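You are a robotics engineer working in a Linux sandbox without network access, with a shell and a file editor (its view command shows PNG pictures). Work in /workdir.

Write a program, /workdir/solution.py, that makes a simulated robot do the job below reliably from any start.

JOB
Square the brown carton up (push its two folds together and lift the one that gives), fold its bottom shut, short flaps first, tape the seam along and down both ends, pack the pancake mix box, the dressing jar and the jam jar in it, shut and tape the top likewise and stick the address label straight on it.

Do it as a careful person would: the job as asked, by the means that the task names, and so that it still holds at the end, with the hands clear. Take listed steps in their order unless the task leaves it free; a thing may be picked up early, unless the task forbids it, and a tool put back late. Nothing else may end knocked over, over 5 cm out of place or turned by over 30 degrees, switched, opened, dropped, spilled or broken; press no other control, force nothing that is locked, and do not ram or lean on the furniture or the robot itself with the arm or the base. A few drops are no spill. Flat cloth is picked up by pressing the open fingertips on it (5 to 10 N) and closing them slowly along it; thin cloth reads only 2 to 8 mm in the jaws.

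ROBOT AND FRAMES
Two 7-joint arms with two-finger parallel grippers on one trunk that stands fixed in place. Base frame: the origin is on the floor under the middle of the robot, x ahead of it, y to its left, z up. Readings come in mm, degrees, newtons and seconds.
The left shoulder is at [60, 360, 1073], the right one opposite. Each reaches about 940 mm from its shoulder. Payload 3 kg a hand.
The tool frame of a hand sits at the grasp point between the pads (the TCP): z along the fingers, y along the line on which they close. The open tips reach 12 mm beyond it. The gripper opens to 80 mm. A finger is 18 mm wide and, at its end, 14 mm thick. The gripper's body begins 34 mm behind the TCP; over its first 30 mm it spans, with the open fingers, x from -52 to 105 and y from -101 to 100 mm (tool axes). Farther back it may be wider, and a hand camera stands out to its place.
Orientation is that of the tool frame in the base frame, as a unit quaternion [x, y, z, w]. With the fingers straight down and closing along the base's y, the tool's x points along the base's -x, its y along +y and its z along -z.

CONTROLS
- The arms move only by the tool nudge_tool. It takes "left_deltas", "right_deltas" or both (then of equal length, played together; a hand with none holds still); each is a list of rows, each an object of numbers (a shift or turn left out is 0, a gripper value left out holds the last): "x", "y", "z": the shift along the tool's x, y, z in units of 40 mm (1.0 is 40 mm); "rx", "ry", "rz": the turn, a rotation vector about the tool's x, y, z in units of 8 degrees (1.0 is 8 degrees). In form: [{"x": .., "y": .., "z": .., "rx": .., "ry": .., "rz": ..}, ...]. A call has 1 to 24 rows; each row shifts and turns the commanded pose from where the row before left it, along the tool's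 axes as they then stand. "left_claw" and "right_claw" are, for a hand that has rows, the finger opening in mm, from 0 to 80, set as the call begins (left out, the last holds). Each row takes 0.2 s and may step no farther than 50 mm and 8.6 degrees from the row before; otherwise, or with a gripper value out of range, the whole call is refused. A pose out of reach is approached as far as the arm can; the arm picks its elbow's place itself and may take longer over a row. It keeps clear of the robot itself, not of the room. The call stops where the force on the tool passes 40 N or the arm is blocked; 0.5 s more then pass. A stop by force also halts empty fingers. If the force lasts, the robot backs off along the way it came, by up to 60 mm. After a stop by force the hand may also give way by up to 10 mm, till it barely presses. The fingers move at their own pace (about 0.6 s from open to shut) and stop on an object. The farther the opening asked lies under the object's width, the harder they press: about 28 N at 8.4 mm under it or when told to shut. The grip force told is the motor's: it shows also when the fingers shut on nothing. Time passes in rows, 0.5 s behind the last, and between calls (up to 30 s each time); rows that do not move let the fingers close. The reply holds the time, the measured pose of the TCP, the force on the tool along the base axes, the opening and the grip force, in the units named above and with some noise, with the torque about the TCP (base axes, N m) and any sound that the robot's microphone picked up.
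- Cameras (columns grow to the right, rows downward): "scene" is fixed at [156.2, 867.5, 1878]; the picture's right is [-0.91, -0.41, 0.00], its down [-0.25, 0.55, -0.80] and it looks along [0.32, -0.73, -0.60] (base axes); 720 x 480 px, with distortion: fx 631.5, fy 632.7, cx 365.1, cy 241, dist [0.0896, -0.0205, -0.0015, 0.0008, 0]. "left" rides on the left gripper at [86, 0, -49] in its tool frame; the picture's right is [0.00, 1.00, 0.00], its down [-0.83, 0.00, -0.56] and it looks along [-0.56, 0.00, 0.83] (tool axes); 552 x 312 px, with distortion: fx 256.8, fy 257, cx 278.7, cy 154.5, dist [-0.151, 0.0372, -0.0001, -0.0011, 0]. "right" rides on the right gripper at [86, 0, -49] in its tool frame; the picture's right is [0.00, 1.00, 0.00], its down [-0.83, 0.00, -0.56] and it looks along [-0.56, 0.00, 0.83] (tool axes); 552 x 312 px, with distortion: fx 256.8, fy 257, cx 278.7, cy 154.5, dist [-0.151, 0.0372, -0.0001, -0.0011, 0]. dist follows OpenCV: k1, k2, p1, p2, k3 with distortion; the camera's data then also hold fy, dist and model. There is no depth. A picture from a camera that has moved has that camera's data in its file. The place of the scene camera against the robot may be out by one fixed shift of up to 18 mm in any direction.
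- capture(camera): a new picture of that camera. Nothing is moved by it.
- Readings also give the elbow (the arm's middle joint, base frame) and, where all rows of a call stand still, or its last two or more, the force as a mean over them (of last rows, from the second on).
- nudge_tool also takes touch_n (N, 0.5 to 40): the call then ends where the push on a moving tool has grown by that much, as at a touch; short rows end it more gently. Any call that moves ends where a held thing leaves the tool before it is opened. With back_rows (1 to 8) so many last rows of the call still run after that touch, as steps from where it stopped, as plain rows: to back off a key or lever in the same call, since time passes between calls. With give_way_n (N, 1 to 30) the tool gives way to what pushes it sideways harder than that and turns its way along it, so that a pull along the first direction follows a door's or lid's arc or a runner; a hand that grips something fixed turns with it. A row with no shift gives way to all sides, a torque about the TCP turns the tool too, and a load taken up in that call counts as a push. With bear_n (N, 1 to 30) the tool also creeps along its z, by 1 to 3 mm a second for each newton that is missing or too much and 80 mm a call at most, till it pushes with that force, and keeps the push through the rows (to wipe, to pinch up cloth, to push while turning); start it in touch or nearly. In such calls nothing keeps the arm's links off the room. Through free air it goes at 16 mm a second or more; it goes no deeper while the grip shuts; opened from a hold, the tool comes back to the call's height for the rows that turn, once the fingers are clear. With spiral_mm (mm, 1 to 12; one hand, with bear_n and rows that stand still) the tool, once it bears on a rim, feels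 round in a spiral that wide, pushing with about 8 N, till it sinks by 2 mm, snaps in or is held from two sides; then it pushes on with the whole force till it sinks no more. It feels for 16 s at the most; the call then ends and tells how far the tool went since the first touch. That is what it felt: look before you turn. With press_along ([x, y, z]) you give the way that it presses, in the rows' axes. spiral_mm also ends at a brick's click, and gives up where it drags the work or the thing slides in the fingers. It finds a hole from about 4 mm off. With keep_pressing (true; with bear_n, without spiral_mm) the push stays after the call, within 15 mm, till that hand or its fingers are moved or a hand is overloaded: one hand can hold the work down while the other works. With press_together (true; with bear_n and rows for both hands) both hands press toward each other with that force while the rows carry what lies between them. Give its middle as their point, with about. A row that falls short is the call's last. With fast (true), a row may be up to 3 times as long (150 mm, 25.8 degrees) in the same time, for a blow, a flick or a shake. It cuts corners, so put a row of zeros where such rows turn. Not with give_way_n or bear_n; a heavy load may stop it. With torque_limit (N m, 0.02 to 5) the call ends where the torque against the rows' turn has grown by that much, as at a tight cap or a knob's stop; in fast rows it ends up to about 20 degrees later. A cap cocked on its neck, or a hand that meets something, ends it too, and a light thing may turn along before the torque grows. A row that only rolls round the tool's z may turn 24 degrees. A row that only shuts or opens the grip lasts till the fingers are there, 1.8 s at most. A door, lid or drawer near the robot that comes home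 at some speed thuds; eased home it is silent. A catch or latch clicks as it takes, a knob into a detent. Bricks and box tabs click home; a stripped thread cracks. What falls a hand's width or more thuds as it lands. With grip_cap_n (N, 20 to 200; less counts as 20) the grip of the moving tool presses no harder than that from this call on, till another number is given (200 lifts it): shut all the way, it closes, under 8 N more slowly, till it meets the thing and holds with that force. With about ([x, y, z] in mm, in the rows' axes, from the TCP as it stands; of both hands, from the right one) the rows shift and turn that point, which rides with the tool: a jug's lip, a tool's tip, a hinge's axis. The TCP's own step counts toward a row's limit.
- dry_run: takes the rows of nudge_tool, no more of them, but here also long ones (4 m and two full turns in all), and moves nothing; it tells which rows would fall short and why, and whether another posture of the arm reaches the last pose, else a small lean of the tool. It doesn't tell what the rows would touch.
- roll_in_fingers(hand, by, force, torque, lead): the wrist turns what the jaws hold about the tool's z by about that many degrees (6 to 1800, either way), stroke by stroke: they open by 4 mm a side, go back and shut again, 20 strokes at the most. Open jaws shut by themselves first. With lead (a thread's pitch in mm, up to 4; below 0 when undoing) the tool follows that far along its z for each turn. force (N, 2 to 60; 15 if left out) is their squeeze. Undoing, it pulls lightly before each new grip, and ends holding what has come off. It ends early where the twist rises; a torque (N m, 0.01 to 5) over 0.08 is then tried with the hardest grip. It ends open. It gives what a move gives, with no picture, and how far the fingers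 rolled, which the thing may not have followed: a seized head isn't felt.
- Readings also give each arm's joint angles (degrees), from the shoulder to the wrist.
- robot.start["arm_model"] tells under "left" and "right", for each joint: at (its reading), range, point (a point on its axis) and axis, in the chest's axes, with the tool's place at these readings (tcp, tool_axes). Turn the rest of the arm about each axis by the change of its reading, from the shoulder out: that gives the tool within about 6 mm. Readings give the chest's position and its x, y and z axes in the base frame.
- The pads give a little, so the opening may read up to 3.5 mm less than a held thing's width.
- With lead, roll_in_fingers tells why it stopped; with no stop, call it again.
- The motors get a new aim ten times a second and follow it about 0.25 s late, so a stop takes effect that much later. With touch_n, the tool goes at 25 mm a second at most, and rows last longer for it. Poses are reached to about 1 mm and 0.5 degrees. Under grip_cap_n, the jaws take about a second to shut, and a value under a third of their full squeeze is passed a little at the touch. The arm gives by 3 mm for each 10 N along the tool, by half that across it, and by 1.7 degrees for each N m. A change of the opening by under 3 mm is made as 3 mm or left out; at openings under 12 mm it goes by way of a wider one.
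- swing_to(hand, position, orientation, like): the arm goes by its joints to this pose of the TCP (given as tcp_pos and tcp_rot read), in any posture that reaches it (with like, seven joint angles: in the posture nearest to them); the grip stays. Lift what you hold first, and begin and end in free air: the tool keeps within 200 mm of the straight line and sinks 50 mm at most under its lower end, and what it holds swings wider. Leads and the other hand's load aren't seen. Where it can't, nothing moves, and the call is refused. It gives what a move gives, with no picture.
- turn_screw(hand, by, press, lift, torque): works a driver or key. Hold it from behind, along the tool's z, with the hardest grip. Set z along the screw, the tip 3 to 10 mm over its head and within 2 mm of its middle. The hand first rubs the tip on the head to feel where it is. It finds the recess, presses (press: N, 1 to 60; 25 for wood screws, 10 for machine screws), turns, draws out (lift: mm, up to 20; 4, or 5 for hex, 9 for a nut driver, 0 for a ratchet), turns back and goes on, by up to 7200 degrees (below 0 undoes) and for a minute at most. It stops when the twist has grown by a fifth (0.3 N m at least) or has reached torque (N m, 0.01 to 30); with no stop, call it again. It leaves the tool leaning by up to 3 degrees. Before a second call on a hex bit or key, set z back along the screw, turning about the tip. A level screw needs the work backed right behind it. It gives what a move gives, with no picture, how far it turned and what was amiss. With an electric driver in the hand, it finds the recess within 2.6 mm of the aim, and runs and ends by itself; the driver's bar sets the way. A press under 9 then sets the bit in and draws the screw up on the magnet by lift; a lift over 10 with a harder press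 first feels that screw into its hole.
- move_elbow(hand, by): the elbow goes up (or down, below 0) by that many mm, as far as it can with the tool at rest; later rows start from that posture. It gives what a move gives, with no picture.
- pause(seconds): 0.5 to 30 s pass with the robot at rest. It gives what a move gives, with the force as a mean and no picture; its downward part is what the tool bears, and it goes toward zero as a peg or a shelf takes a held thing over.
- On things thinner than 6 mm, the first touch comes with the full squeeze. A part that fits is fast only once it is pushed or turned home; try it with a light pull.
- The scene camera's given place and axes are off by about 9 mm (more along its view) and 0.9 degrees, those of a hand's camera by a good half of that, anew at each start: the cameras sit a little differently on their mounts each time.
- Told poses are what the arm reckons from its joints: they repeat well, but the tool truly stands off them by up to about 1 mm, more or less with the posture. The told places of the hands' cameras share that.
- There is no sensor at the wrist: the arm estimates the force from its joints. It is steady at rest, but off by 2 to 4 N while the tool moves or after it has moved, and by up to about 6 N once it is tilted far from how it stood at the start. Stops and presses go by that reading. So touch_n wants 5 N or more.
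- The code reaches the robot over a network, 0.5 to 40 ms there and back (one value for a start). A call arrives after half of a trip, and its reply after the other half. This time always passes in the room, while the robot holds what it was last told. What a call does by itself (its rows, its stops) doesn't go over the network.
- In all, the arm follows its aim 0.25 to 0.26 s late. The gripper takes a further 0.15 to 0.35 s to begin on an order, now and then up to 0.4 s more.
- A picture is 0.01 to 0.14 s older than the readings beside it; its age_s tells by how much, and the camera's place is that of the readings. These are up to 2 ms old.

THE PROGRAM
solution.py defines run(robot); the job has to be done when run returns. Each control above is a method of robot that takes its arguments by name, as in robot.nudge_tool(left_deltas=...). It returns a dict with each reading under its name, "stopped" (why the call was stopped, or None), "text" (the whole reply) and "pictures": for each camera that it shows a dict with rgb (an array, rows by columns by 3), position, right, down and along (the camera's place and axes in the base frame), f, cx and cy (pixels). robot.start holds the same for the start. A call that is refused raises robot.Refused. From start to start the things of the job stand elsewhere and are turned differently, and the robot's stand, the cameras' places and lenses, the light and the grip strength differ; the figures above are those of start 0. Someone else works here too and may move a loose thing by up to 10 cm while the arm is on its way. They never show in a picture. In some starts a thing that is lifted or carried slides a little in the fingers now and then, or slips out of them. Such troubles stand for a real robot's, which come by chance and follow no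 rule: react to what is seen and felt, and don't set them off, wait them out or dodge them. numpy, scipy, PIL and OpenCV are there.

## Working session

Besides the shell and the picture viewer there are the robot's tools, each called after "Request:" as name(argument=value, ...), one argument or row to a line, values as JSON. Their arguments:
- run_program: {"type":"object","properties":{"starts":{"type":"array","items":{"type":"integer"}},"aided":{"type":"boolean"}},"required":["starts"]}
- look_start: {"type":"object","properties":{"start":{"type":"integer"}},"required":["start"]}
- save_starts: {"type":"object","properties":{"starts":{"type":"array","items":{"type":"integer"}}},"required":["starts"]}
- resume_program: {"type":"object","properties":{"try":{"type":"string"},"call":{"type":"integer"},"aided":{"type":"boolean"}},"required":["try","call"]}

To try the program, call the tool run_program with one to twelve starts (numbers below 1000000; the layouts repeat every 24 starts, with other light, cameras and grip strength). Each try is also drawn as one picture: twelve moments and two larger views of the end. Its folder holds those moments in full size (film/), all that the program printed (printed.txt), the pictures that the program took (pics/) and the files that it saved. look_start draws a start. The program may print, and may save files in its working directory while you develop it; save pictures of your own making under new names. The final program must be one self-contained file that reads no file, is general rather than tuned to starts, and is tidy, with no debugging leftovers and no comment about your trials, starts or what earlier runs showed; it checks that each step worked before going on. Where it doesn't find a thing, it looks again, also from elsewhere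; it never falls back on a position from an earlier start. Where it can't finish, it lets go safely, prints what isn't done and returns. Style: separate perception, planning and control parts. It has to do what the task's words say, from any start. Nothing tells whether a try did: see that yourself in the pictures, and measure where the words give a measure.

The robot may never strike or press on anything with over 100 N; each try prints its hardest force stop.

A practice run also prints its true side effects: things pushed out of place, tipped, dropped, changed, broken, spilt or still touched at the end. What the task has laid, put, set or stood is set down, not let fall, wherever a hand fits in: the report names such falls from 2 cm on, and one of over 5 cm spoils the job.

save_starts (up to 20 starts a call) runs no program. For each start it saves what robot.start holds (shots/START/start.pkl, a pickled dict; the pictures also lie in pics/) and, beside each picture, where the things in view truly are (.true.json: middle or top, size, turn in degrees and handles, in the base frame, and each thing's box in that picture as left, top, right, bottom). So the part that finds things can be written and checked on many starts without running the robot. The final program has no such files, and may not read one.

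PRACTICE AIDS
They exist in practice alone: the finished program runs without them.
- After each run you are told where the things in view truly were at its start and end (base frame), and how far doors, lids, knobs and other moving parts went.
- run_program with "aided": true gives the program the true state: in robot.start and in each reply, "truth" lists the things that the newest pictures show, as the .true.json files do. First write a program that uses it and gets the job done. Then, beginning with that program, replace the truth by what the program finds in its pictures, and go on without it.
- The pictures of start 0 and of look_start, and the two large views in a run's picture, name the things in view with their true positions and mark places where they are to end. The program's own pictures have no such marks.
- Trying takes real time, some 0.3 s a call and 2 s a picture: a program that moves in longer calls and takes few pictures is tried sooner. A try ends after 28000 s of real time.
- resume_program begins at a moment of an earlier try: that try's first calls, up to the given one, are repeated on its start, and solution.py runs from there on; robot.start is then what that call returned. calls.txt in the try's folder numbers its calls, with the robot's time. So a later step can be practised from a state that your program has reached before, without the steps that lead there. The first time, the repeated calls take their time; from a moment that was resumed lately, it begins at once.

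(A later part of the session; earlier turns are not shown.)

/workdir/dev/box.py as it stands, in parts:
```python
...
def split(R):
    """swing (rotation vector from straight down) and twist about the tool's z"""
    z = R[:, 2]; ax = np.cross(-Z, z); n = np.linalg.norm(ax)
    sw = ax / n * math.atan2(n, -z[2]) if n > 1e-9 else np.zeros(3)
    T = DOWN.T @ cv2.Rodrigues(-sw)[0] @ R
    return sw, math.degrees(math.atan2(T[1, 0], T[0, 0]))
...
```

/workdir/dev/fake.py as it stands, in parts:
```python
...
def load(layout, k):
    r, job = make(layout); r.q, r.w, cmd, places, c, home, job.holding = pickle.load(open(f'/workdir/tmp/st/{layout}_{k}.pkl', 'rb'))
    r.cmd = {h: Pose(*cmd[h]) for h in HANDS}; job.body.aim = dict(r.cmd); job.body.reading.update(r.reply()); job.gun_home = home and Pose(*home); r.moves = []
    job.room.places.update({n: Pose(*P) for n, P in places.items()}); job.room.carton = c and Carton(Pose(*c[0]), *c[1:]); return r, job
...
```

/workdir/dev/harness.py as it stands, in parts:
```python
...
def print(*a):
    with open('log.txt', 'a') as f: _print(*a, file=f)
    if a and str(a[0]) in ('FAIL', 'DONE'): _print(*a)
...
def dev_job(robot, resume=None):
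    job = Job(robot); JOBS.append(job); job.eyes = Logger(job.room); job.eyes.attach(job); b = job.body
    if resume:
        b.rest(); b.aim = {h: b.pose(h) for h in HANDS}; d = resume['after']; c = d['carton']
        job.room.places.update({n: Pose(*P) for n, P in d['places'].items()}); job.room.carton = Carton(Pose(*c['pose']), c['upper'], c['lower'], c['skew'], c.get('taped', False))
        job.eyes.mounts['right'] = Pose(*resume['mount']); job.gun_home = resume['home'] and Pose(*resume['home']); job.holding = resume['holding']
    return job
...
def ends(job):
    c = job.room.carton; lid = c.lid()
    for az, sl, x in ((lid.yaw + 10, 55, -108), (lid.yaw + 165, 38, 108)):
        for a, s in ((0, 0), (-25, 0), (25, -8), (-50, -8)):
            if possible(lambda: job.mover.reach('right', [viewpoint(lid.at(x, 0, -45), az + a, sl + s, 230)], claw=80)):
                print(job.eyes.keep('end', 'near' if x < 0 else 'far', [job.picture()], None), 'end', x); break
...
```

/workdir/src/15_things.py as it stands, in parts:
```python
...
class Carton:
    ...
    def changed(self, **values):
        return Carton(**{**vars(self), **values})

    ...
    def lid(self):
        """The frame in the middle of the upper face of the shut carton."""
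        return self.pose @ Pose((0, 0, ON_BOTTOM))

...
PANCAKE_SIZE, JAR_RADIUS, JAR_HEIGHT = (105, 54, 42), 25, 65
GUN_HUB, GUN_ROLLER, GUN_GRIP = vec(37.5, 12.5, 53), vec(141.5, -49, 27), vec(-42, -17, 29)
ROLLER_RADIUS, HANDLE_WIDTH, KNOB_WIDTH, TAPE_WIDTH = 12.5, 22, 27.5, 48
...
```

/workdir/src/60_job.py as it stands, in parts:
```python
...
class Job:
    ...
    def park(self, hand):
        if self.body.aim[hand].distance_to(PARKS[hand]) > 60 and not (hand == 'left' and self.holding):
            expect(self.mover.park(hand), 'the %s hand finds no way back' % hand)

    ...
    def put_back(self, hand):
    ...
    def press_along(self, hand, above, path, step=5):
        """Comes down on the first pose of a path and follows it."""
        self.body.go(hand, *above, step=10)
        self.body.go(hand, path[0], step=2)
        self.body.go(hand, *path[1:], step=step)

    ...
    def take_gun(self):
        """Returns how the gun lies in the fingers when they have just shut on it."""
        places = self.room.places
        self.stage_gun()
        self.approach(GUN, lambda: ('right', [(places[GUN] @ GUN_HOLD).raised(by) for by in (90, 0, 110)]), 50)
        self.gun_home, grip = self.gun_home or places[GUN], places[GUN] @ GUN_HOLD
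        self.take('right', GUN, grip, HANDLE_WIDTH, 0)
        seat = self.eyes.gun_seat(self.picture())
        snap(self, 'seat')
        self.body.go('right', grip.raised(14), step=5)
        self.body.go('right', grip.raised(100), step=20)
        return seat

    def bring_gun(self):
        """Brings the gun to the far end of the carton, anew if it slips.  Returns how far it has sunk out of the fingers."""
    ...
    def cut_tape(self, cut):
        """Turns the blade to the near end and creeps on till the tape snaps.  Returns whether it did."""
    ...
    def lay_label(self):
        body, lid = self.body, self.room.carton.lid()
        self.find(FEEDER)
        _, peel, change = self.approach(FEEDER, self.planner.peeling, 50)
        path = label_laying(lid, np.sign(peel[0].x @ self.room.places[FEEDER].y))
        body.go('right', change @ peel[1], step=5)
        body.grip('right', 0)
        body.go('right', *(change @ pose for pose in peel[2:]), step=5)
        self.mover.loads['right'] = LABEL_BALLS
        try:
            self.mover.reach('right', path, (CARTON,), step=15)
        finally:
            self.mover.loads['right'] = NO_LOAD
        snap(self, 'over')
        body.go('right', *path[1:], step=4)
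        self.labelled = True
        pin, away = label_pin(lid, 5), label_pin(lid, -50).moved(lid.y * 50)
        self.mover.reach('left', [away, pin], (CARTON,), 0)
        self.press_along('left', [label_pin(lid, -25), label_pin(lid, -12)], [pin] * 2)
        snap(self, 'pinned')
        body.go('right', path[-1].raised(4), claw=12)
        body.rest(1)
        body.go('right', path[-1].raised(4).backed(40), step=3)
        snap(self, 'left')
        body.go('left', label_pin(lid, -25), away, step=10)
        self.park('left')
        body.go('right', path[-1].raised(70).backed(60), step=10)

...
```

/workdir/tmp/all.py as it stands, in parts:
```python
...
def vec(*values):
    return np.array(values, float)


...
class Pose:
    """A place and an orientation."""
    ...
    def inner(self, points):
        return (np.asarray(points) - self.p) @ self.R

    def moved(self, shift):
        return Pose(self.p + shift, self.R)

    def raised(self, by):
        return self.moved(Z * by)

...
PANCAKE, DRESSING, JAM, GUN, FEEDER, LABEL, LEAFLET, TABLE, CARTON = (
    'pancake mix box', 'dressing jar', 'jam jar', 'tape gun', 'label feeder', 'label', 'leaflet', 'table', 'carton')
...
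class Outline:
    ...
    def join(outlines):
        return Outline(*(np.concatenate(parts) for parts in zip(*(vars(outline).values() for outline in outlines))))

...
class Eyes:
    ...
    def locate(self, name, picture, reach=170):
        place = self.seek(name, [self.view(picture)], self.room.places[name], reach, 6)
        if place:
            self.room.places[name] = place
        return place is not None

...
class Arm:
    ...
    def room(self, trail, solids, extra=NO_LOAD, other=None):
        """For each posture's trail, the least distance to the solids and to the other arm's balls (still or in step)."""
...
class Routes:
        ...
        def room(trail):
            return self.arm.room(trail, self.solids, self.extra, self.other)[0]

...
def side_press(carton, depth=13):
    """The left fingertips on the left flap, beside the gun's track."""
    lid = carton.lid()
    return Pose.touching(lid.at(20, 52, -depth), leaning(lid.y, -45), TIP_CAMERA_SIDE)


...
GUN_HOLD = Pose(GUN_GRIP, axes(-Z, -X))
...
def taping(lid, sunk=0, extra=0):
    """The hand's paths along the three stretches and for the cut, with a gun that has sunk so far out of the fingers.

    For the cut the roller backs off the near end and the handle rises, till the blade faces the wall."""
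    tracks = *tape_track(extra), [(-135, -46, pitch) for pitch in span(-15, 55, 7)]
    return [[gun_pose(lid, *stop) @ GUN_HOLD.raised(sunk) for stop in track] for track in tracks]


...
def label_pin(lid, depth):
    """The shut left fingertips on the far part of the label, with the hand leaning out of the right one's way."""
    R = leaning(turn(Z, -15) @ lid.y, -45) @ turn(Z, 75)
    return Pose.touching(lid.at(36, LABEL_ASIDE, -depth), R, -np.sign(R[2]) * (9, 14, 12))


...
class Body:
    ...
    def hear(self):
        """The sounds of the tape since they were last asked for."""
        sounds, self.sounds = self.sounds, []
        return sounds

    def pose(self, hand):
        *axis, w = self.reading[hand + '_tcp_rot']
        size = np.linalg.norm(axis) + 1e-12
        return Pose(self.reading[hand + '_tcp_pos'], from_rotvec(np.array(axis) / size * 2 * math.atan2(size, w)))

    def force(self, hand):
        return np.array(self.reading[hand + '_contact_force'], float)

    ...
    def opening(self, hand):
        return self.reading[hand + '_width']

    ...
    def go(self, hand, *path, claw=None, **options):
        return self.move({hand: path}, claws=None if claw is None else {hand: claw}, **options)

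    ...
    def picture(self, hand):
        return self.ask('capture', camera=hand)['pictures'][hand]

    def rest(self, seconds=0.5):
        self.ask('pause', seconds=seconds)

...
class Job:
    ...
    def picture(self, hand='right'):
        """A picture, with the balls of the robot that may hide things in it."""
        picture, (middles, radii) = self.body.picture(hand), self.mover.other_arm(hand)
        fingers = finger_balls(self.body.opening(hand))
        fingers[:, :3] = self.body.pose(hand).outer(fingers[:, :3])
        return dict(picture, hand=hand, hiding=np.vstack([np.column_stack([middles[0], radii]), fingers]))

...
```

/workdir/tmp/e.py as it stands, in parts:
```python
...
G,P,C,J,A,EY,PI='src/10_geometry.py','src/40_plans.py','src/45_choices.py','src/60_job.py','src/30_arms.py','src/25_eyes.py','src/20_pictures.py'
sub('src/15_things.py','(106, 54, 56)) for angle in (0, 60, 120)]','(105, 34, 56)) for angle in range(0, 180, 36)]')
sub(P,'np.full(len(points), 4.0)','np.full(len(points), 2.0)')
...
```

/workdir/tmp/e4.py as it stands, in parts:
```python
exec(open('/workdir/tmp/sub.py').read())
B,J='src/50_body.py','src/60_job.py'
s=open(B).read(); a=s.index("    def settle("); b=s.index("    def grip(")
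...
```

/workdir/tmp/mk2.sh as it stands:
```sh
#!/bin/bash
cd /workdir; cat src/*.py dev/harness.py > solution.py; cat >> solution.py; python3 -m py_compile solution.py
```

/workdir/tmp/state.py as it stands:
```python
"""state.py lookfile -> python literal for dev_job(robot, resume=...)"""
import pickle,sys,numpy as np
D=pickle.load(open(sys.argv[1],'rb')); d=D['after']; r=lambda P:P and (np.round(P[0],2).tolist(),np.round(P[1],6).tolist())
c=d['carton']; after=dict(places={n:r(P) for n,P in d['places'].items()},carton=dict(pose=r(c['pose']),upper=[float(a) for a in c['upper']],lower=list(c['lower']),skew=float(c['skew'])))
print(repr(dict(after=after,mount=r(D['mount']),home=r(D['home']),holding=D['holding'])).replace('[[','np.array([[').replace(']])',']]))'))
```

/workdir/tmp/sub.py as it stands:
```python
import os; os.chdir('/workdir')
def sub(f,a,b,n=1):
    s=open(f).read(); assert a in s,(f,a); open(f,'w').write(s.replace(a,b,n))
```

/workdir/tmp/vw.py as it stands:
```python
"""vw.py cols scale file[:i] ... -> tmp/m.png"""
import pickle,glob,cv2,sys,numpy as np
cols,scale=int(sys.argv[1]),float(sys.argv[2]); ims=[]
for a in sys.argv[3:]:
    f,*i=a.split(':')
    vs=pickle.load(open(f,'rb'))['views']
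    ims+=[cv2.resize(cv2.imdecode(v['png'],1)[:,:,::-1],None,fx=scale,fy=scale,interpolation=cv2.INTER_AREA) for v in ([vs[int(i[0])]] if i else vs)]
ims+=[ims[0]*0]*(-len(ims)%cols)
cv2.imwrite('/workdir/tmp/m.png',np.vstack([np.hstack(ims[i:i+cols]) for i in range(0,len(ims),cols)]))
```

View /workdir/tmp/m2.png

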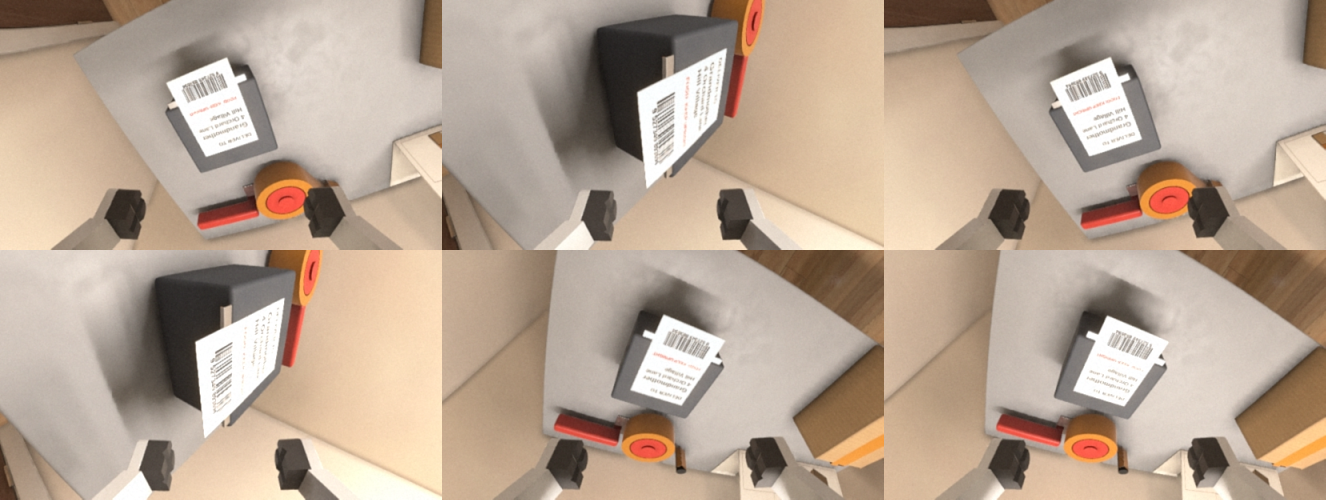

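```bash
cd /workdir; python3 - <<'E'
import pickle,glob,numpy as np
np.set_printoptions(precision=0,suppress=True,linewidth=200)
for s in ('085_start33','085_start32','085_start35','085_start41','085_start24','085_start26','085_start46','085_start45','085_start29','085_start34'):
    print(s, end=' ')
    out=[]
    for f in sorted(glob.glob(f'runs/{s}/look*.pkl')):
        d=pickle.load(open(f,'rb'))
        if d['name']=='label feeder' and d['kind']=='locate': last=d; out.append(1)
        if d['name']=='over': over=d; print('over', d['q']['right'][0], end=' ')
    print(len(out),'at peel', last['q']['right'][0], last['tool'][0], last['tool'][1][:,0].round(1)*10)
E
sed -n '/^538/,$p' runs/085_start33/calls.txt | awk '{printf "%s:%s:%s ", $1,$2,substr($4,1,5)}' | cut -c1-1100
```

```text
085_start33 33 at peel [-135.  -43.   98.  116.   42.   64. -112.] [ 568. -629.  989.] [-5. -8.  1.]
085_start32 over [-81. -55. 104. 125.  95.  19.  53.] 4 at peel [-41.  25.  15. 124. 132.  23. -67.] [ 602. -614.  855.] [ 0. 10. -0.]
085_start35 over [-94. -32. 121. 125.  92.  -0.  39.] 4 at peel [-53.  27.  26. 123. 132.  20. -71.] [ 600. -616.  855.] [-0. 10.  0.]
085_start41 over [-78. -66.  98. 127. 102.  29.  53.] 4 at peel [ -7.  25. -20. 127. 130.  34. -54.] [ 600. -614.  854.] [ 0. 10. -0.]
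085_start24 over [-122.  -25.  150.  110.  128.  -16.   -7.] 6 at peel [-132.  -47.  117.  133.  153.   37.  -28.] [ 592. -567.  856.] [ 3. 10.  0.]
085_start26 over [-81. -53. 104. 126.  97.  18.  49.] 4 at peel [-48.  26.  20. 124. 116.  26. -60.] [ 603. -616.  855.] [-1. 10. -0.]
085_start46 over [ 56.  16. -45. 125. -84.   2.  12.] 6 at peel [  96.  -49. -142.  128.  -62.  -24.  -96.] [ 578. -643.  853.] [  1. -10.  -0.]
085_start45 over [ -80.  -58.  100.  127.  103.   24. -136.] 5 at peel [-120.  -73.  108.  140.  154.   46. -180.] [ 551. -606.  855.] [-4. -9.  0.]
085_start29 over [-78. -68.  98. 126. 103.  30.  52.] 2 at peel [-19.  18.  -5. 135. 144.  29. -69.] [ 562. -566.  854.] [ 1. 10. -0.]
085_start34 over [-28.  16.  45. 126. -96.  22.  12.] 6 at peel [-107.   69.   63.  127.  -34.    6. -148.] [ 581. -674.  855.] [ 4. -9.  0.]
538:1199.5:nudge 539:1201.0:nudge 540:1201.1:dry_r 541:1204.4:nudge 542:1206.0:nudge 543:1207.5:nudge 544:1212.8:nudge 545:1214.1:nudge 546:1217.2:nudge 547:1220.7:nudge 548:1222.9:nudge 549:1224.0:nudge 550:1225.9:nudge 551:1227.4:nudge 552:1227.4:dry_r 553:1230.3:nudge 554:1230.3:captu 555:1231.8:dry_r 556:1234.5:nudge 557:1234.6:captu 558:1239.2:nudge 559:1239.3:dry_r 560:1243.4:nudge 561:1243.4:captu 562:1247.1:nudge 563:1249.1:nudge 564:1250.7:nudge 565:1250.7:captu 566:1251.6:captu 567:1252.9:nudge 568:1254.4:nudge 569:1255.5:nudge 570:1255.8:dry_r 571:1261.1:nudge 572:1262.8:nudge 573:1265.7:nudge 574:1265.7:captu 575:1266.6:captu 576:1267.3:nudge 577:1269.1:nudge 578:1270.8:nudge 579:1276.1:nudge 580:1279.1:nudge 581:1283.8:nudge 582:1285.1:nudge 583:1288.5:nudge 584:1289.7:nudge 585:1292.0:nudge 586:1292.7:nudge 587:1298.0:nudge 588:1303.3:nudge 589:1306.2:nudge 590:1311.6:nudge 591:1316.9:nudge 592:1322.2:nudge 593:1323.1:nudge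 594:1325.2:nudge 595:1325.2:captu 596:1330.6:nudge 597:1335.1:nudge 598:1336.4:nudge 599:1337.2:nudge 600:1337.9:nudge 601:1338.6:nudge 602:1340.7:n
```

```bash
cd /workdir; awk '$2>1450 && $2<1530 {printf "%s:%s:%s ", $1,$2,substr($4,1,5)}' runs/085_start33/calls.txt; echo; sed -n 1,135p src/20_pictures.py
```

```text
659:1451.2:nudge 660:1451.4:dry_r 661:1455.5:nudge 662:1455.6:captu 663:1458.2:nudge 664:1459.7:nudge 665:1465.0:nudge 666:1467.0:nudge 667:1469.3:nudge 668:1470.0:nudge 669:1470.8:nudge 670:1471.5:nudge 671:1472.2:nudge 672:1473.0:nudge 673:1473.7:nudge 674:1474.4:nudge 675:1477.0:nudge 676:1479.5:nudge 677:1480.2:nudge 678:1481.0:nudge 679:1481.7:nudge 680:1482.5:nudge 681:1483.2:nudge 682:1483.9:nudge 683:1484.7:nudge 684:1486.2:nudge 685:1487.8:nudge 686:1488.5:nudge 687:1489.3:nudge 688:1490.0:nudge 689:1490.8:nudge 690:1491.5:nudge 691:1492.2:nudge 692:1493.0:nudge 693:1494.5:nudge 694:1496.3:nudge 695:1497.0:nudge 696:1497.8:nudge 697:1498.5:nudge 698:1499.2:nudge 699:1500.0:nudge 700:1500.7:nudge 701:1501.5:nudge 702:1503.0:nudge 703:1504.6:nudge 704:1505.3:nudge 705:1506.0:nudge 706:1506.8:nudge 707:1507.5:nudge 708:1508.3:nudge 709:1509.0:nudge 710:1509.7:nudge 711:1511.3:nudge 712:1512.6:nudge 713:1513.3:nudge 714:1514.0:nudge 715:1514.8:nudge 716:1515.5:nudge 717:1516.2:nudge 718:1517.0:nudge 719:1517.7:nudge 720:1519.0:pause 721:1520.3:nudge 722:1521.0:nudge 723:1521.8:nudge 724:1522.5:nudge 725:1523.2:nudge 726:1524.0:nudge 727:1524.7:nudge 728:1525.4:nudge 729:1527.1:nudge 730:1528.3:nudge 
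# =============================================================================================
# Perception: pictures, and outlines that are fitted to them
# =============================================================================================

GREY, BROWN, YELLOW, GREEN, RED, ORANGE, WHITE, DARK, CREAM, ANY = range(10)
COLOURS = {             # hue, saturation, and brightness against the table's: limits for none, full, full, none
    GREY: (None, (-1, 0, 0.08, 0.14), (0.4, 0.6, 1.25, 1.5)),
    BROWN: ((14, 23, 42, 50), (0.22, 0.33, 0.72, 0.85), (0.1, 0.25, 8, 9)),
    YELLOW: ((36, 42, 95, 110), (0.07, 0.16, 1, 2), (0.6, 0.9, 8, 9)),
    GREEN: ((70, 90, 150, 170), (0.08, 0.18, 1, 2), (0.1, 0.25, 8, 9)),
    RED: ((-25, -14, 10, 18), (0.16, 0.3, 1, 2), (0.3, 0.6, 8, 9)),
    ORANGE: ((10, 18, 38, 45), (0.12, 0.26, 1, 2), (0.5, 0.8, 8, 9)),
    WHITE: (None, (-1, 0, 0.1, 0.2), (1.05, 1.25, 8, 9)),
    DARK: (None, (-1, 0, 0.3, 0.5), (-1, 0, 0.6, 0.8)),
    CREAM: (None, (0, 0.04, 0.25, 0.35), (0.8, 1.05, 8, 9)),
    ANY: (None, None, None),
}


class Outline:
    """Points on the edges of faces, each with the edge's direction, the way into the face and the face's colour."""

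    def __init__(self, points, along, inward, colours):
        self.points, self.along, self.inward, self.colours = points, along, inward, colours

    @staticmethod
    def join(outlines):
        return Outline(*(np.concatenate(parts) for parts in zip(*(vars(outline).values() for outline in outlines))))

    @staticmethod
    def lines(corners, colour, spacing=9, normal=Z):
        """Edges from corner to corner, anticlockwise round a face."""
        edges = []
        for a, b in zip(np.array(corners[:-1], float), np.array(corners[1:], float)):
            count = max(2, round(np.linalg.norm(b - a) / spacing))
            along = np.tile(unit(b - a), (count, 1))
            edges.append(Outline(a + np.outer((np.arange(count) + 0.5) / count, b - a), along, np.cross(normal, along), np.full(count, colour)))
        return Outline.join(edges)

    @staticmethod
    def rectangle(x, y, z, colour, spacing=9):
        return Outline.lines([(x[i], y[j], z) for i, j in ((0, 0), (1, 0), (1, 1), (0, 1), (0, 0))], colour, spacing)

    @staticmethod
    def circle(middle, radius, colour, count=28):
        outward = np.array([heading(360 * k / count) for k in range(count)])
        return Outline(middle + radius * outward, np.cross(Z, outward), -outward, np.full(count, colour))

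    def placed(self, pose):
        return Outline(pose.outer(self.points), self.along @ pose.R.T, self.inward @ pose.R.T, self.colours)

    def part(self, chosen):
        return Outline(*(values[chosen] for values in vars(self).values()))


class View:
    """A picture of a hand's camera, with its colours measured against the table's grey."""

    def __init__(self, picture, mount, table_points):
        left, _, right = np.linalg.svd(np.column_stack([picture[axis] for axis in ('right', 'down', 'along')]))
        self.told = Pose(picture['position'], left @ right)
        self.camera = self.told @ mount
        self.focus, self.middle = vec(picture['f'], picture['fy']), vec(picture['cx'], picture['cy'])
        self.lens = picture['dist']
        self.rgb = cv2.GaussianBlur(picture['rgb'].astype(np.float32), (0, 0), 0.7)
        self.clear = self.mask(picture['hiding'])
        self.rgb /= self.table_colour(table_points)
        hue, saturation, brightness = cv2.split(cv2.cvtColor(self.rgb, cv2.COLOR_RGB2HSV))
        self.shares = np.ones((len(COLOURS), *hue.shape), np.float32) * self.clear
        for colour, limits in COLOURS.items():
            for values, limit in zip((wrap(hue), saturation, brightness), limits):
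                self.shares[colour] *= np.interp(values, limit, (0, 1, 1, 0)) if limit else 1

    def project(self, points, camera=None):
        local = (camera or self.camera).inner(points)
        flat = np.clip(local[..., :2] / np.maximum(local[..., 2:], 1), -3, 3)
        x, y, (k1, k2, p1, p2, k3) = flat[..., 0], flat[..., 1], self.lens
        r = x * x + y * y
        radial = 1 + r * (k1 + r * (k2 + r * k3))
        bent = np.stack([x * radial + 2 * p1 * x * y + p2 * (r + 2 * x * x), y * radial + p1 * (r + 2 * y * y) + 2 * p2 * x * y], -1)
        return bent * self.focus + self.middle

    def scale(self, points):
        """Pixels to the mm."""
        return self.focus[0] / np.maximum((points - self.camera.p) @ self.camera.z, 40)

    def mask(self, balls):
        """1 where the picture is not hidden by these balls."""
        clear = np.zeros(self.rgb.shape[:2], np.float32)
        clear[3:-3, 3:-3] = 1
        for ball in balls[self.camera.inner(balls[:, :3])[:, 2] > balls[:, 3]]:
            rim = Pose(ball[:3], axes(ball[:3] - self.camera.p, self.camera.y)).outer(Outline.circle(0 * Z, ball[3] + 2, ANY).points)
            cv2.fillPoly(clear, [self.project(rim).astype(np.int32)], 0)
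        return clear

    def pixel(self, uv):
        return (np.clip(uv[..., 1] + 0.5, 0, self.rgb.shape[0] - 1).astype(int),
                np.clip(uv[..., 0] + 0.5, 0, self.rgb.shape[1] - 1).astype(int))

    def share(self, colour, uv):
        return self.shares[(colour, *self.pixel(uv))]

    def table_colour(self, points):
        """The table is the coolest of the light surfaces at these points."""
        pixels = self.pixel(self.project(points))
        colours = self.rgb[pixels][self.clear[pixels] > 0] + 1
        if len(colours) < 30:
            colours = self.rgb[self.clear > 0][::50] + 1
        colours = colours[colours[:, 1] > 0.6 * np.percentile(colours[:, 1], 75)]
        coolness = colours[:, 2] / colours[:, 0]
        return np.median(colours[coolness >= np.percentile(coolness, 95) - 0.06], axis=0)

    def shows(self, points, solids):
        """Which points are in the picture and not behind a solid."""
        shown = self.share(ANY, self.project(points)) > 0
        for solid in solids:
            start = solid.pose.inner(points)
            sight = solid.pose.inner(self.camera.p) - start + 1e-9
            cuts = np.array([(side * (solid.half - 0.6) - start) / sight for side in (-1, 1)])
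            enters, leaves = cuts.min(axis=0).max(axis=1), cuts.max(axis=0).min(axis=1)
            shown &= (enters > leaves) | (leaves < 0) | (enters > 1)
        return shown

    def weights(self, points):
        """Edges that fall together in the picture share one weight."""
        uv = self.project(points).astype(np.float32)
        return 1 / np.exp(-np.square(uv[:, None] - uv).sum(axis=-1) / 50).sum(axis=1)

    def trace(self, points, along, inward):
        """Where edge points lie in the picture, and the ways out of their faces there."""
        uv = self.project(points)
        direction = self.project(points + along) - uv
        normal = direction[..., ::-1] * (1, -1) / (np.linalg.norm(direction, axis=-1, keepdims=True) + 1e-9)
        return uv, normal * np.where((normal * (self.project(points + inward) - uv)).sum(axis=-1, keepdims=True) > 0, -1, 1)
```

```bash
cd /workdir; grep -E " (pinned|left) \[" runs/085_start*/log.txt runs/083_start*/log.txt | sed 's/runs.//; s/.log.txt: *[0-9]* t[0-9]*//; s/array//' | cut -c1-130 | awk 'NR%2==1{a=$0; next}{sub(/^[^ ]* left/,""); print a " |" $0}' | sed 's/  */ /g' | cut -c1-175; python3 tmp/vw.py 3 0.9 runs/085_start24/look0{74,75,76}.pkl; cat runs/085_start24/printed.txt | tail -5; ls runs/085_start24/pics | tail -3
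```

```text
085_start24 pinned [ 1.4 -0.1 4.9] [-4. 3.4 5.9] 0.2 (([ 2.1, 37.3, 13.5]), 0, -92) | [1.4 0.1 3. ] [-2.6 3.3 0. ] 12.3 (([-2.9, 37.2, 0.5]), 0, -92)
085_start26 pinned [-3.2 1.9 6.2] [3.5 3.3 6.2] 0.6 (([ 5.9, 34.7, 13.5]), 2, -92) | [-2.8 1.5 5.4] [-0.1 1.6 -1.2] 11.7 (([ 0.9, 34.5, 1.5]), 4, -92)
085_start29 pinned [-2. -1.3 8.9] [-1.1 -1.8 5.7] 0.3 (([ 1.3, 37.5, 13.5]), 0, -92) | [-1.5 -1.8 8.9] [-0.8 -1.4 0.7] 12.2 (([-3.7, 37.3, 1.5]), 2, -92)
085_start32 pinned [-0.2 1.9 9.3] [ 3.9 -0.9 5.1] 0.4 (([ 2.7, 37.9, 13.5]), 2, -93) | [0.6 1.1 7.9] [ 2.3 -0.9 0.3] 12.3 (([-3.3, 37.6, 1.5]), 3, -92)
085_start34 pinned [-5. 2.3 4.6] [ 1.6 1. 10. ] 0.3 (([ 6.8, 34.7, 13.5]), 0, -93) | [-5. 2. 4.4] [ 3. 3.2 -1.7] 12.2 (([ 1.8, 34.4, 1.5]), 4, -93)
085_start35 pinned [-2.4 2.8 8.7] [ 3.7 -0.9 7.9] 0.2 (([ 4.5, 39.2, 13.5]), 1, -90) | [-2.1 2.6 8.5] [ 0.9 -1.4 2. ] 12.2 (([-0.5, 39.2, 1.5]), 3, -90)
085_start41 pinned [-3.7 0. 9.6] [-0.1 -2.2 11.6] 0.3 (([ 6.4, 36.5, 13.5]), 0, -92) | [-3.6 -0.3 9.5] [-2.2 -2.4 1.5] 12.2 (([ 1.4, 36.3, 0.5]), 0, -92)
085_start45 pinned [ 0.3 4.1 10.1] [1.1 0.4 8.2] 0.3 (([ 9.1, 36.9, 12.5]), 0, -90) | [ 0.1 4. 10.3] [-2.5 -0.4 -1.7] 12.3 (([ 4.1, 37. , 0.5]), 1, -90)
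085_start46 pinned [-1.5 1.2 11. ] [0. 1.9 6.7] 0.4 (([ 2.4, 34. , 13.5]), 2, -91) | [-1.1 1. 10.2] [-1.4 1. -1.1] 12.2 (([-2.6, 33.8, 0.5]), 0, -92)
083_start1 pinned [0.4 1.8 8.7] [-1.6 0.5 -0.9] 4.1 (([ 9.4, -406.9, -29.5]), 0, -76) | [0.4 2.1 8.8] [-1.2 -0.4 -0.9] 12.2 (([ 9.4, -406.9, -29.5]), 0, -76)
083_start1 pinned [ 1.5 2.6 10. ] [ 0.1 0.8 -1.8] 0.3 (([-0.8, 36.8, 14.5]), 3, -89) | [ 1.9 2.1 10. ] [-2. 0.3 -1.4] 12.2 (([-5.8, 36.8, 1.5]), 3, -89)
083_start12 pinned [-1.5 0.5 8.8] [ 0.8 -4.3 13.1] 0.9 (([ 9.7, 35.2, 11.5]), 1, -91) | [-2.5 1.5 7.4] [ 0.8 -1.4 0.2] 11.9 (([ 5.7, 35.1, 0.5]), 0, -91)
083_start16 pinned [-1.9 0.7 7.6] [3.4 2.1 8.9] 0.4 (([10.5, 36.6, 12.5]), 2, -91) | [-1.8 0.3 7.7] [-0.8 1. 0.4] 12.5 (([ 5.5, 36.5, 0.5]), 0, -91)
083_start18 pinned [-0.3 2. 8.9] [ 3.8 -1.4 8.1] 0.3 (([ 9.7, 34.3, 12.5]), 0, -89) |083_start19 pinned [ 0.6 -1.5 6.8] [6.6 0.4 7.6] 0.4 (([10.5, 37.2, 12.5]), 0, -91)
083_start19 left [-0.6 0.7 7.4] [ 2.1 -1. -1.8] 12.3 (([ 5.5, 37.1, 1.5]), 0, -91) |083_start20 pinned [-1.8 1.3 7.4] [3.6 2.8 6.9] 0.4 (([ 8.2, 35.5, 12.5]), 0, -92)
083_start20 left [-1.8 1.5 7.8] [ 1.4 2.5 -2.3] 12.3 (([ 4.2, 35.4, 0.5]), 0, -92) |083_start23 pinned [-0.6 2. 5.8] [3. 1.3 9.3] 0.3 (([10.5, 38.2, 12.5]), 0, -90)
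083_start23 left [-1. 2.4 6. ] [0.4 0.5 0.2] 12.4 (([ 5.5, 37.2, 0.5]), 0, -90) |083_start5 pinned [-4.2 0.2 5. ] [1.7 1.5 6.3] 0.3 (([ 4.2, 38.3, 13.5]), 0, -91)
083_start7 pinned [-0.8 0.9 11.6] [ 1.2 0.1 -5.8] 0.4 (([ 1.9, 36.2, 14.5]), 1, -91) | [-0.4 0.6 11.6] [ 0.5 0.8 -3.9] 12.3 (([-3.1, 36. , 1.5]), 4, -91)
735_right.png
739_right.json
739_right.png
```

View /workdir/tmp/m.png

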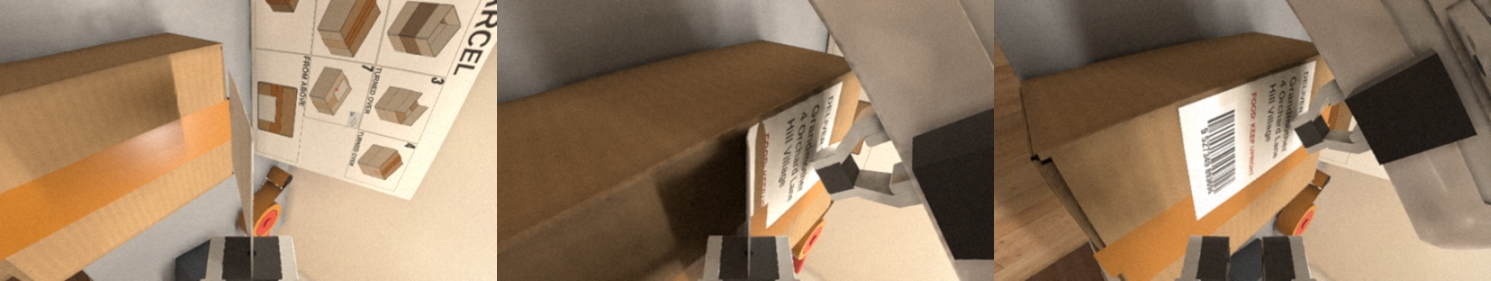

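```bash
cd /workdir; for s in 0 14 17; do echo "-- $s"; tail -5 runs/082_start$s/log.txt | cut -c1-230; ls runs/082_start$s/pics | tail -1; done; python3 - <<'E'
import os,glob,time
for s in ['082_start0','082_start14','082_start17','085_start24','085_start32','085_start26','085_start33']:
    fs=sorted(glob.glob(f'/workdir/runs/{s}/look*.pkl')); print(s, [time.strftime('%H:%M:%S',time.gmtime(os.path.getmtime(f))) for f in fs[:1]+fs[-4:]], time.strftime('%H:%M:%S',time.gmtime(os.path.getmtime(f'/workdir/runs/{s}/log.txt'))))
E
```

```text
-- 0
   68 t1492 r   labe 42/42 [ 699.  -598.7] -17 err(-0.0 -0.7 0.2)  
   69 t1500 r MISS  [ 699.  -598.7] -17 err(-0.0 -0.7 0.2)  
   70 t1518 over [-0.3 -0.2 -0.6] [-1.8 -0.5  0. ] 0.3 rips 0 snaps 1 (array([-1.2, -7.4, 52.8]), 55)
   71 t1535 state [ 14. -34.   6. 147.   4.  67.  18.] [-74. -38.  98. 140. 119.  13.  14.]
  TROUBLE the robot refused: the controller broke the call off; the robot may have moved [('label', 2427), ('press_label', 2417), ('reach', 1756), ('travel', 1790), ('moved', 2539), ('asked', 2543), ('asked', 2460), ('ask', 1647)]
811_right.png
-- 14
   69 t1469 r   labe 42/42 [ 713.1 -612.9] 0 err(0.1 2.1 0.1)  
   70 t1475 r MISS  [ 713.1 -612.9] 0 err(0.1 2.1 0.1)  
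   71 t1495 over [-0.6  0.  -1.1] [ 0.4 -1.6  0.2] 0.3 rips 0 snaps 1 (array([-0.7, -8.1, 57.3]), 55)
   72 t1512 state [-29. -46.  41. 145.  30.  75.  -7.] [-84. -26. 109. 132. 137.  -1. -10.]
  TROUBLE the robot refused: the controller broke the call off; the robot may have moved [('label', 2427), ('press_label', 2417), ('reach', 1756), ('travel', 1790), ('moved', 2539), ('asked', 2543), ('asked', 2460), ('ask', 1647)]
815_right.png
-- 17
   75 t1568 r   labe 42/42 [ 714.2 -613.6] 0 err(1.2 1.4 0.0)  
   76 t1573 r MISS  [ 714.2 -613.6] 0 err(1.2 1.4 0.0)  
   77 t1579 r   labe 42/42 [ 714.4 -613.9] 0 err(1.4 1.1 -0.0)  
   78 t1584 r MISS  [ 714.4 -613.9] 0 err(1.4 1.1 -0.0)  
   79 t1604 over [-0.4 -0.9 -0.3] [-1.9 -0.5  0.4] 0.3 rips 0 snaps 1 (array([-0.2, -7.6, 61.2]), 55)
856_right.png
082_start0 ['05:14:10', '05:53:02', '05:53:12', '05:53:41', '06:16:39'] 06:16:39
082_start14 ['05:14:04', '05:52:53', '05:52:59', '05:53:27', '06:17:10'] 06:17:10
082_start17 ['05:13:48', '05:57:05', '05:57:10', '05:57:15', '05:57:45'] 05:57:45
085_start24 ['09:06:36', '09:46:39', '09:47:24', '09:52:10', '10:08:42'] 10:08:42
085_start32 ['09:07:15', '09:44:29', '09:44:39', '09:45:27', '09:45:30'] 09:45:35
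085_start26 ['09:06:39', '09:53:03', '09:53:14', '09:54:08', '09:54:11'] 09:54:16
085_start33 ['09:06:17', '09:49:08', '09:49:13', '09:49:20', '09:49:20'] 09:49:31
```

```bash
cd /workdir; python3 - <<'E'
import os,glob,time,re
for d in sorted(glob.glob('/workdir/runs/08[235]_start*')):
    if not os.path.exists(d+'/log.txt'): continue
    L=[l.split() for l in open(d+'/log.txt') if re.match(r'\s+\d+ t\d+',l)]
    k=[i for i,l in enumerate(L) if l[2]=='over']
    if not k: continue
    out=[]; prev=None
    for l in L[k[-1]-1:k[-1]+5]:
        m=os.path.getmtime(d+'/look%03d.pkl'%int(l[0])); t=int(l[1][1:])
        if prev: out.append('%s %d/%d'%(l[2][:4], m-prev[0], t-prev[1]))
        prev=(m,t)
    print(d[14:], ' | '.join(out))
E
```

```text
082_start0 over 29/18 | stat 1377/17
082_start1 over 30/22 | cart 89/55 | labe 3/3 | stat 0/0 | cart 13/12
082_start14 over 28/20 | stat 1423/17
082_start17 over 29/20
082_start3 over 28/20 | cart 73/56 | labe 2/2
082_start9 over 25/20 | cart 126/55 | labe 2/3
083_start1 over 53/26 | pinn 50/21 | left 15/9 | cart 68/48 | labe 3/2
083_start12 over 28/19 | pinn 46/22 | left 18/8 | cart 63/49 | labe 3/2
083_start15 over 30/20 | stat 53/22 | stat 2699/18 | cart 234/15 | cart 128/39
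083_start16 over 28/18 | pinn 50/23 | left 16/9 | cart 62/48 | labe 3/2
083_start18 over 58/37 | pinn 48/22 | stat 15/8 | MISS 27/26 | cart 6/3
083_start19 over 36/24 | pinn 49/23 | left 14/9 | cart 55/48 | labe 2/2
083_start20 over 27/18 | pinn 51/23 | left 16/8 | cart 61/48 | labe 4/3
083_start23 over 33/23 | pinn 57/25 | left 17/8 | cart 59/48 | labe 3/3
083_start5 over 42/23 | pinn 54/23 | stat 14/8 | MISS 26/21 | cart 7/4
083_start7 over 40/24 | pinn 57/25 | left 17/9 | cart 61/50 | labe 3/3
085_start24 over 28/20 | pinn 44/23 | left 286/7 | stat 991/3
085_start26 over 34/25 | pinn 38/23 | left 10/6 | cart 54/52 | labe 3/3
085_start29 over 31/23 | pinn 44/22 | left 10/6 | cart 55/51 | labe 2/3
085_start32 over 43/25 | pinn 44/23 | left 9/6 | cart 48/50 | labe 2/3
085_start34 over 30/22 | pinn 42/22 | left 10/7 | cart 51/51 | labe 2/2
085_start35 over 33/25 | pinn 42/22 | left 10/7 | cart 53/51 | labe 3/3
085_start41 over 31/25 | pinn 41/23 | left 10/6 | cart 53/51 | labe 3/3
085_start45 over 21/19 | pinn 36/22 | left 9/6 | cart 54/50 | labe 3/4
085_start46 over 32/24 | pinn 46/23 | left 10/6 | cart 51/51 | labe 2/2
```

```bash
cd /workdir; awk '$2>440 && $2<460' runs/085_start38/calls.txt; S=$(python3 tmp/state.py runs/085_start38/look019.pkl); tmp/mk2.sh <<E
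def run(robot):
    job = dev_job(robot, resume=$S); b = job.body; G = job.room.places[GUN]
    def show(tag):
        b.picture('right'); t = job.eyes.T.get('red tape gun'); P = b.pose('right')
        print('   ', tag, 't%.1f' % b.reading['clock'], t and (P.inner(t['centre']), t['tilt']), 'F', b.force('right'), 'M', np.round(100 * P.R.T @ b.reading['right_wrist_torque']), b.opening('right'), b.reading['right_grip_force'])
    for u, z in ((-42, 29), (-35, 29), (-31, 29), (-35, 21), (-35, 35)):
        grip = G @ Pose((u, -17, z), GUN_HOLD.R); print(u, z)
        b.go('right', grip.raised(35), step=20); b.go('right', grip, step=5, touch_n=10); b.grip('right', 0); show('grip')
        b.go('right', grip.raised(14), step=5); show('14')
        b.go('right', grip.raised(70), step=20); show('70')
        b.rest(4); show('rest')
        b.go('right', grip.raised(30), step=20); b.go('right', grip.raised(-3), step=2, touch_n=8); b.grip('right', 50); b.go('right', grip.raised(90), step=20)
        job.eyes.locate(GUN, job.picture()); G = job.room.places[GUN]
E
```

```text
209 440.6 s nudge_tool
210 440.6 s capture
211 444.2 s nudge_tool
212 445.1 s dry_run
213 450.0 s nudge_tool
214 450.0 s capture
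215 452.8 s nudge_tool
216 454.7 s nudge_tool
217 456.4 s nudge_tool
218 456.4 s capture
219 457.3 s capture
220 458.4 s nudge_tool
221 459.9 s nudge_tool
```

Request:
resume_program(
  try="085_start38",
  call=214,
  aided=true,
)

```text
start 38: the program ran to its end; ended at 559 s after 76 calls; force stops 0; side effects: food carton back bottom is still touched; food carton front bottom is still touched; picture: runs/086_start38/film.png
truly, at the start (base frame, mm): brown carton middle [707.0, -255.0, 742.0], turned -90.0 degrees; pancake mix box middle [665.0, 72.0, 761.0], turned -45.0 degrees; brown carton inside top [662.0, -255.0, 818.0], turned -90.0 degrees; dressing jar middle [810.0, -85.0, 772.0], turned 26.0 degrees; jam jar middle [774.0, 36.0, 772.0], turned -124.0 degrees; address label middle [687.0, -615.0, 815.0], turned -90.0 degrees; brown carton back bottom flap middle [618.0, -405.0, 751.0], turned to 0.0 degrees (shut 90.0, open 0.0); brown carton right bottom flap middle [622.0, -435.0, 744.0], turned to -0.0 degrees (shut 90.0, open 0.0); brown carton front bottom flap middle [618.0, -255.0, 742.0], turned to 0.0 degrees (shut 90.0, open 0.0); brown carton left bottom flap middle [622.0, -225.0, 748.0], turned to 0.0 degrees (shut 90.0, open 0.0); brown carton back wall middle [707.0, -405.0, 751.0], turned to 178.0 degrees (shut 90.0, open 0.0); brown carton left wall middle [707.0, -225.0, 748.0], turned to 2.0 degrees (shut 90.0, open 0.0); label feeder middle [713.0, -615.0, 777.0], turned -90.0 degrees; brown carton back top flap middle [796.0, -405.0, 751.0], turned to 0.0 degrees (shut 90.0, open 0.0); brown carton front top flap middle [796.0, -255.0, 742.0], turned to 0.0 degrees (shut 90.0, open 0.0)
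truly, at the end (base frame, mm): brown carton middle [647.0, -283.0, 866.0], turned -2.0 degrees; pancake mix box middle [661.0, 81.0, 761.0], turned -15.0 degrees; brown carton inside top [650.0, -206.0, 911.0], turned -2.0 degrees; dressing jar middle [842.0, -54.0, 772.0], turned 26.0 degrees; jam jar middle [774.0, 36.0, 772.0], turned -124.0 degrees; address label middle [687.0, -615.0, 815.0], turned -90.0 degrees; brown carton left bottom flap middle [584.0, -206.0, 913.0], turned to 90.0 degrees (shut 90.0, open 0.0); brown carton left wall middle [546.0, -203.0, 866.0], turned to 87.8 degrees (shut 90.0, open 0.0); brown carton front bottom flap middle [648.0, -245.0, 917.0], turned to 90.3 degrees (shut 90.0, open 0.0); brown carton back bottom flap middle [656.0, -168.0, 917.0], turned to 90.3 degrees (shut 90.0, open 0.0); red tape gun middle [791.0, -470.0, 769.0], turned 87.0 degrees; brown carton back wall middle [657.0, -130.0, 866.0], turned to 92.2 degrees (shut 90.0, open 0.0); brown carton right bottom flap middle [721.0, -207.0, 913.0], turned to 90.0 degrees (shut 90.0, open 0.0); brown carton left top flap middle [546.0, -203.0, 781.0], turned to -0.0 degrees (shut 90.0, open 0.0); label feeder middle [713.0, -615.0, 777.0], turned -90.0 degrees; brown carton front top flap middle [647.0, -286.0, 778.0], turned to -3.8 degrees (shut 90.0, open 0.0)
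truly, parts that move: brown carton back bottom flap turns from 90 (shut) to 0 (open) degrees: 0 at the start, -0.7 to 90.3 on the way, 90.3 at the end; brown carton right bottom flap turns from 90 (shut) to 0 (open) degrees: -0 at the start, -0.1 to 108.6 on the way, 90 at the end; brown carton front bottom flap turns from 90 (shut) to 0 (open) degrees: 0 at the start, -0.6 to 90.3 on the way, 90.3 at the end; brown carton left bottom flap turns from 90 (shut) to 0 (open) degrees: 0 at the start, 0 to 105.6 on the way, 90 at the end; brown carton back wall turns from 90 (shut) to 0 (open) degrees: 178 at the start, 45 to 178 on the way, 92.2 at the end; brown carton left wall turns from 90 (shut) to 0 (open) degrees: 2 at the start, 2 to 135 on the way, 87.8 at the end; brown carton back top flap turns from 90 (shut) to 0 (open) degrees: 0 at the start, -0.5 to 8 on the way, 7.7 at the end; brown carton front top flap turns from 90 (shut) to 0 (open) degrees: 0 at the start, -5.7 to 1.4 on the way, -3.8 at the end
```

```bash
cd /workdir; cat runs/086*/log.txt | cut -c1-150
```

```text
-42 29
    grip t455.7 (array([-42.4,  16.9,  -0.7]), 0) F [ 0.6 -0.1  0.3] M [29. 15. -3.] 22.1 21.8
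    14 t456.8 (array([-42. ,  16.9,   3.3]), 5) F [-1.1  1.  -5.5] M [47. 62. 16.] 22.1 22.2
    70 t458.0 (array([-41.8,  17.5,   6.8]), 9) F [ 0.9  0.4 -5.5] M [33. 41.  5.] 22.1 22.0
    rest t462.5 (array([-41.7,  17.7,   6.6]), 9) F [ 1.3  0.4 -5.6] M [29. 39.  5.] 22.1 21.7
    1 t470 r   tape 69/75 [ 792.9 -469.8] 87 err(-1.1 -0.8 0.1)  
-35 29
    grip t477.5 (array([-36.1,  17. ,   1.3]), 0) F [-1.  -2.2  1.5] M [ 30. -23.   7.] 22.1 21.3
    14 t478.6 (array([-35.9,  17.1,   1.5]), 0) F [ 0.   1.9 -5.6] M [30. 52. 11.] 22.1 22.0
    70 t479.8 (array([-35.8,  17.6,   1.5]), 0) F [ 1.2 -0.1 -4.7] M [11. 37.  5.] 22.1 21.7
    rest t484.3 (array([-36.2,  17.8,   1.3]), 0) F [ 0.9 -0.2 -4.7] M [27. 46.  8.] 22.1 21.9
    2 t493 r   tape 72/79 [ 792.5 -470.2] 87 err(-0.5 -1.2 0.2)  
-31 29
    grip t499.9 (array([-31.8,  16.9,   2.6]), 0) F [ 1.7 -0.9 -0.6] M [15. 12.  5.] 22.1 22.1
    14 t501.0 (array([-31.8,  17.3,   2.2]), 0) F [ 0.7  1.4 -5.1] M [20. 54.  4.] 22.1 21.6
    70 t502.1 (array([-31.9,  17.5,   2.5]), 0) F [ 0.2 -0.8 -5.5] M [27. 31.  4.] 22.1 22.5
    rest t506.6 (array([-31.8,  17.6,   2.3]), 0) F [ 0.6 -0.3 -5.3] M [19. 37.  6.] 22.1 22.4
    3 t515 r   tape 72/78 [ 791.4 -470.7] 87 err(-0.6 -0.7 0.2)  
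-35 21
    grip t522.5 (array([-36.5,  17.5,  -5. ]), 0) F [-0.4  0.1  2.7] M [-1. 27.  7.] 22.1 21.9
    14 t523.6 (array([-36.8,  17. ,  -4.4]), 1) F [ 1.4 -1.  -5. ] M [21. 29.  9.] 22.1 21.7
    70 t524.7 (array([-36.7,  17.3,  -4.5]), 0) F [ 2.1 -0.3 -5.8] M [18. 37.  6.] 22.1 21.8
    rest t529.2 (array([-36.6,  17.6,  -5. ]), 0) F [ 1.5 -0.7 -4.7] M [23. 37.  7.] 22.1 22.1
    4 t537 r   tape 66/73 [ 790.9 -470.4] 87 err(-1.1 -0.4 0.3)  
-35 35
    grip t544.4 (array([-36.7,  17.1,  10. ]), 0) F [ 2.3 -1.1  1.7] M [ 2.  7. -2.] 22.1 21.8
    14 t545.5 (array([-36.1,  17.4,  10.3]), 0) F [ 1.9  1.5 -5.9] M [ 1. 56.  7.] 22.1 21.9
    70 t546.7 (array([-36.3,  17.7,  10.2]), 0) F [ 0.4 -0.9 -5.6] M [35. 32.  2.] 22.1 22.4
    rest t551.2 (array([-36.2,  16.9,  10.4]), 0) F [ 0.6 -0.5 -5.8] M [30. 32.  3.] 22.1 21.9
    5 t559 r   tape 75/82 [ 790.6 -470.4] 87 err(-0.4 -0.4 0.4)  
```

```bash
cd /workdir; python3 - <<'E'
exec(open('/workdir/tmp/sub.py').read())
sub('src/15_things.py', "vec(-42, -17, 29)", "vec(-32, -17, 29)")
sub('src/60_job.py', "self.body.go('right', grip.raised(100), step=20)\n        return seat", "self.body.go('right', grip.raised(100), step=10)\n        return seat")
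sub('src/60_job.py', "pin, away = label_pin(lid, 5)", "pin, away = label_pin(lid, 8)")
E
S=$(python3 tmp/state.py runs/085_start38/look019.pkl); tmp/mk2.sh <<E
def run(robot):
    job = dev_job(robot, resume=$S); b = job.body; carton = job.room.carton; lid = carton.lid(); ahead = lid.x
    far, top, near, cut = taping(lid, job.bring_gun(), 0)
    def show(tag): print('   ', tag, 'F', b.force('right'), b.opening('right'), b.hear())
    b.go('right', far[0].moved(ahead * 12), step=5); b.rest(); show('free')
    for d in (8, 6, 4, 2, 0, -2, -4):
        b.go('right', far[0].moved(ahead * d), step=2); show(d)
    for k in range(1, len(far)):
        b.go('right', far[k], step=3); show('far%d' % k)
    aside = side_press(carton)
    b.go('right', *top[:5], step=4); show('top')
    b.go('left', b.aim['left'].raised(19), step=5)
    b.go('left', b.aim['left'].moved(carton.pose.y * 40 + Z * 30), aside.raised(39), claw=40)
    job.press_along('left', [aside.raised(18)], [aside] * 2)
    b.go('right', *top[5:], step=5, swivel=2); show('top')
    b.go('right', *near[:-5], step=3, swivel=3); show('corner')
    for k in range(-5, 0):
        b.go('right', near[k], step=3); show('near%d' % k)
    print(job.cut_tape(cut))
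    b.go('left', b.aim['left'].moved(lid.y * 30 + Z * 60)); job.holding = False; job.park('left'); job.put_back('right')
    job.room.carton = carton.changed(taped=True); ends(job)
E
```

```text
(no output)
```

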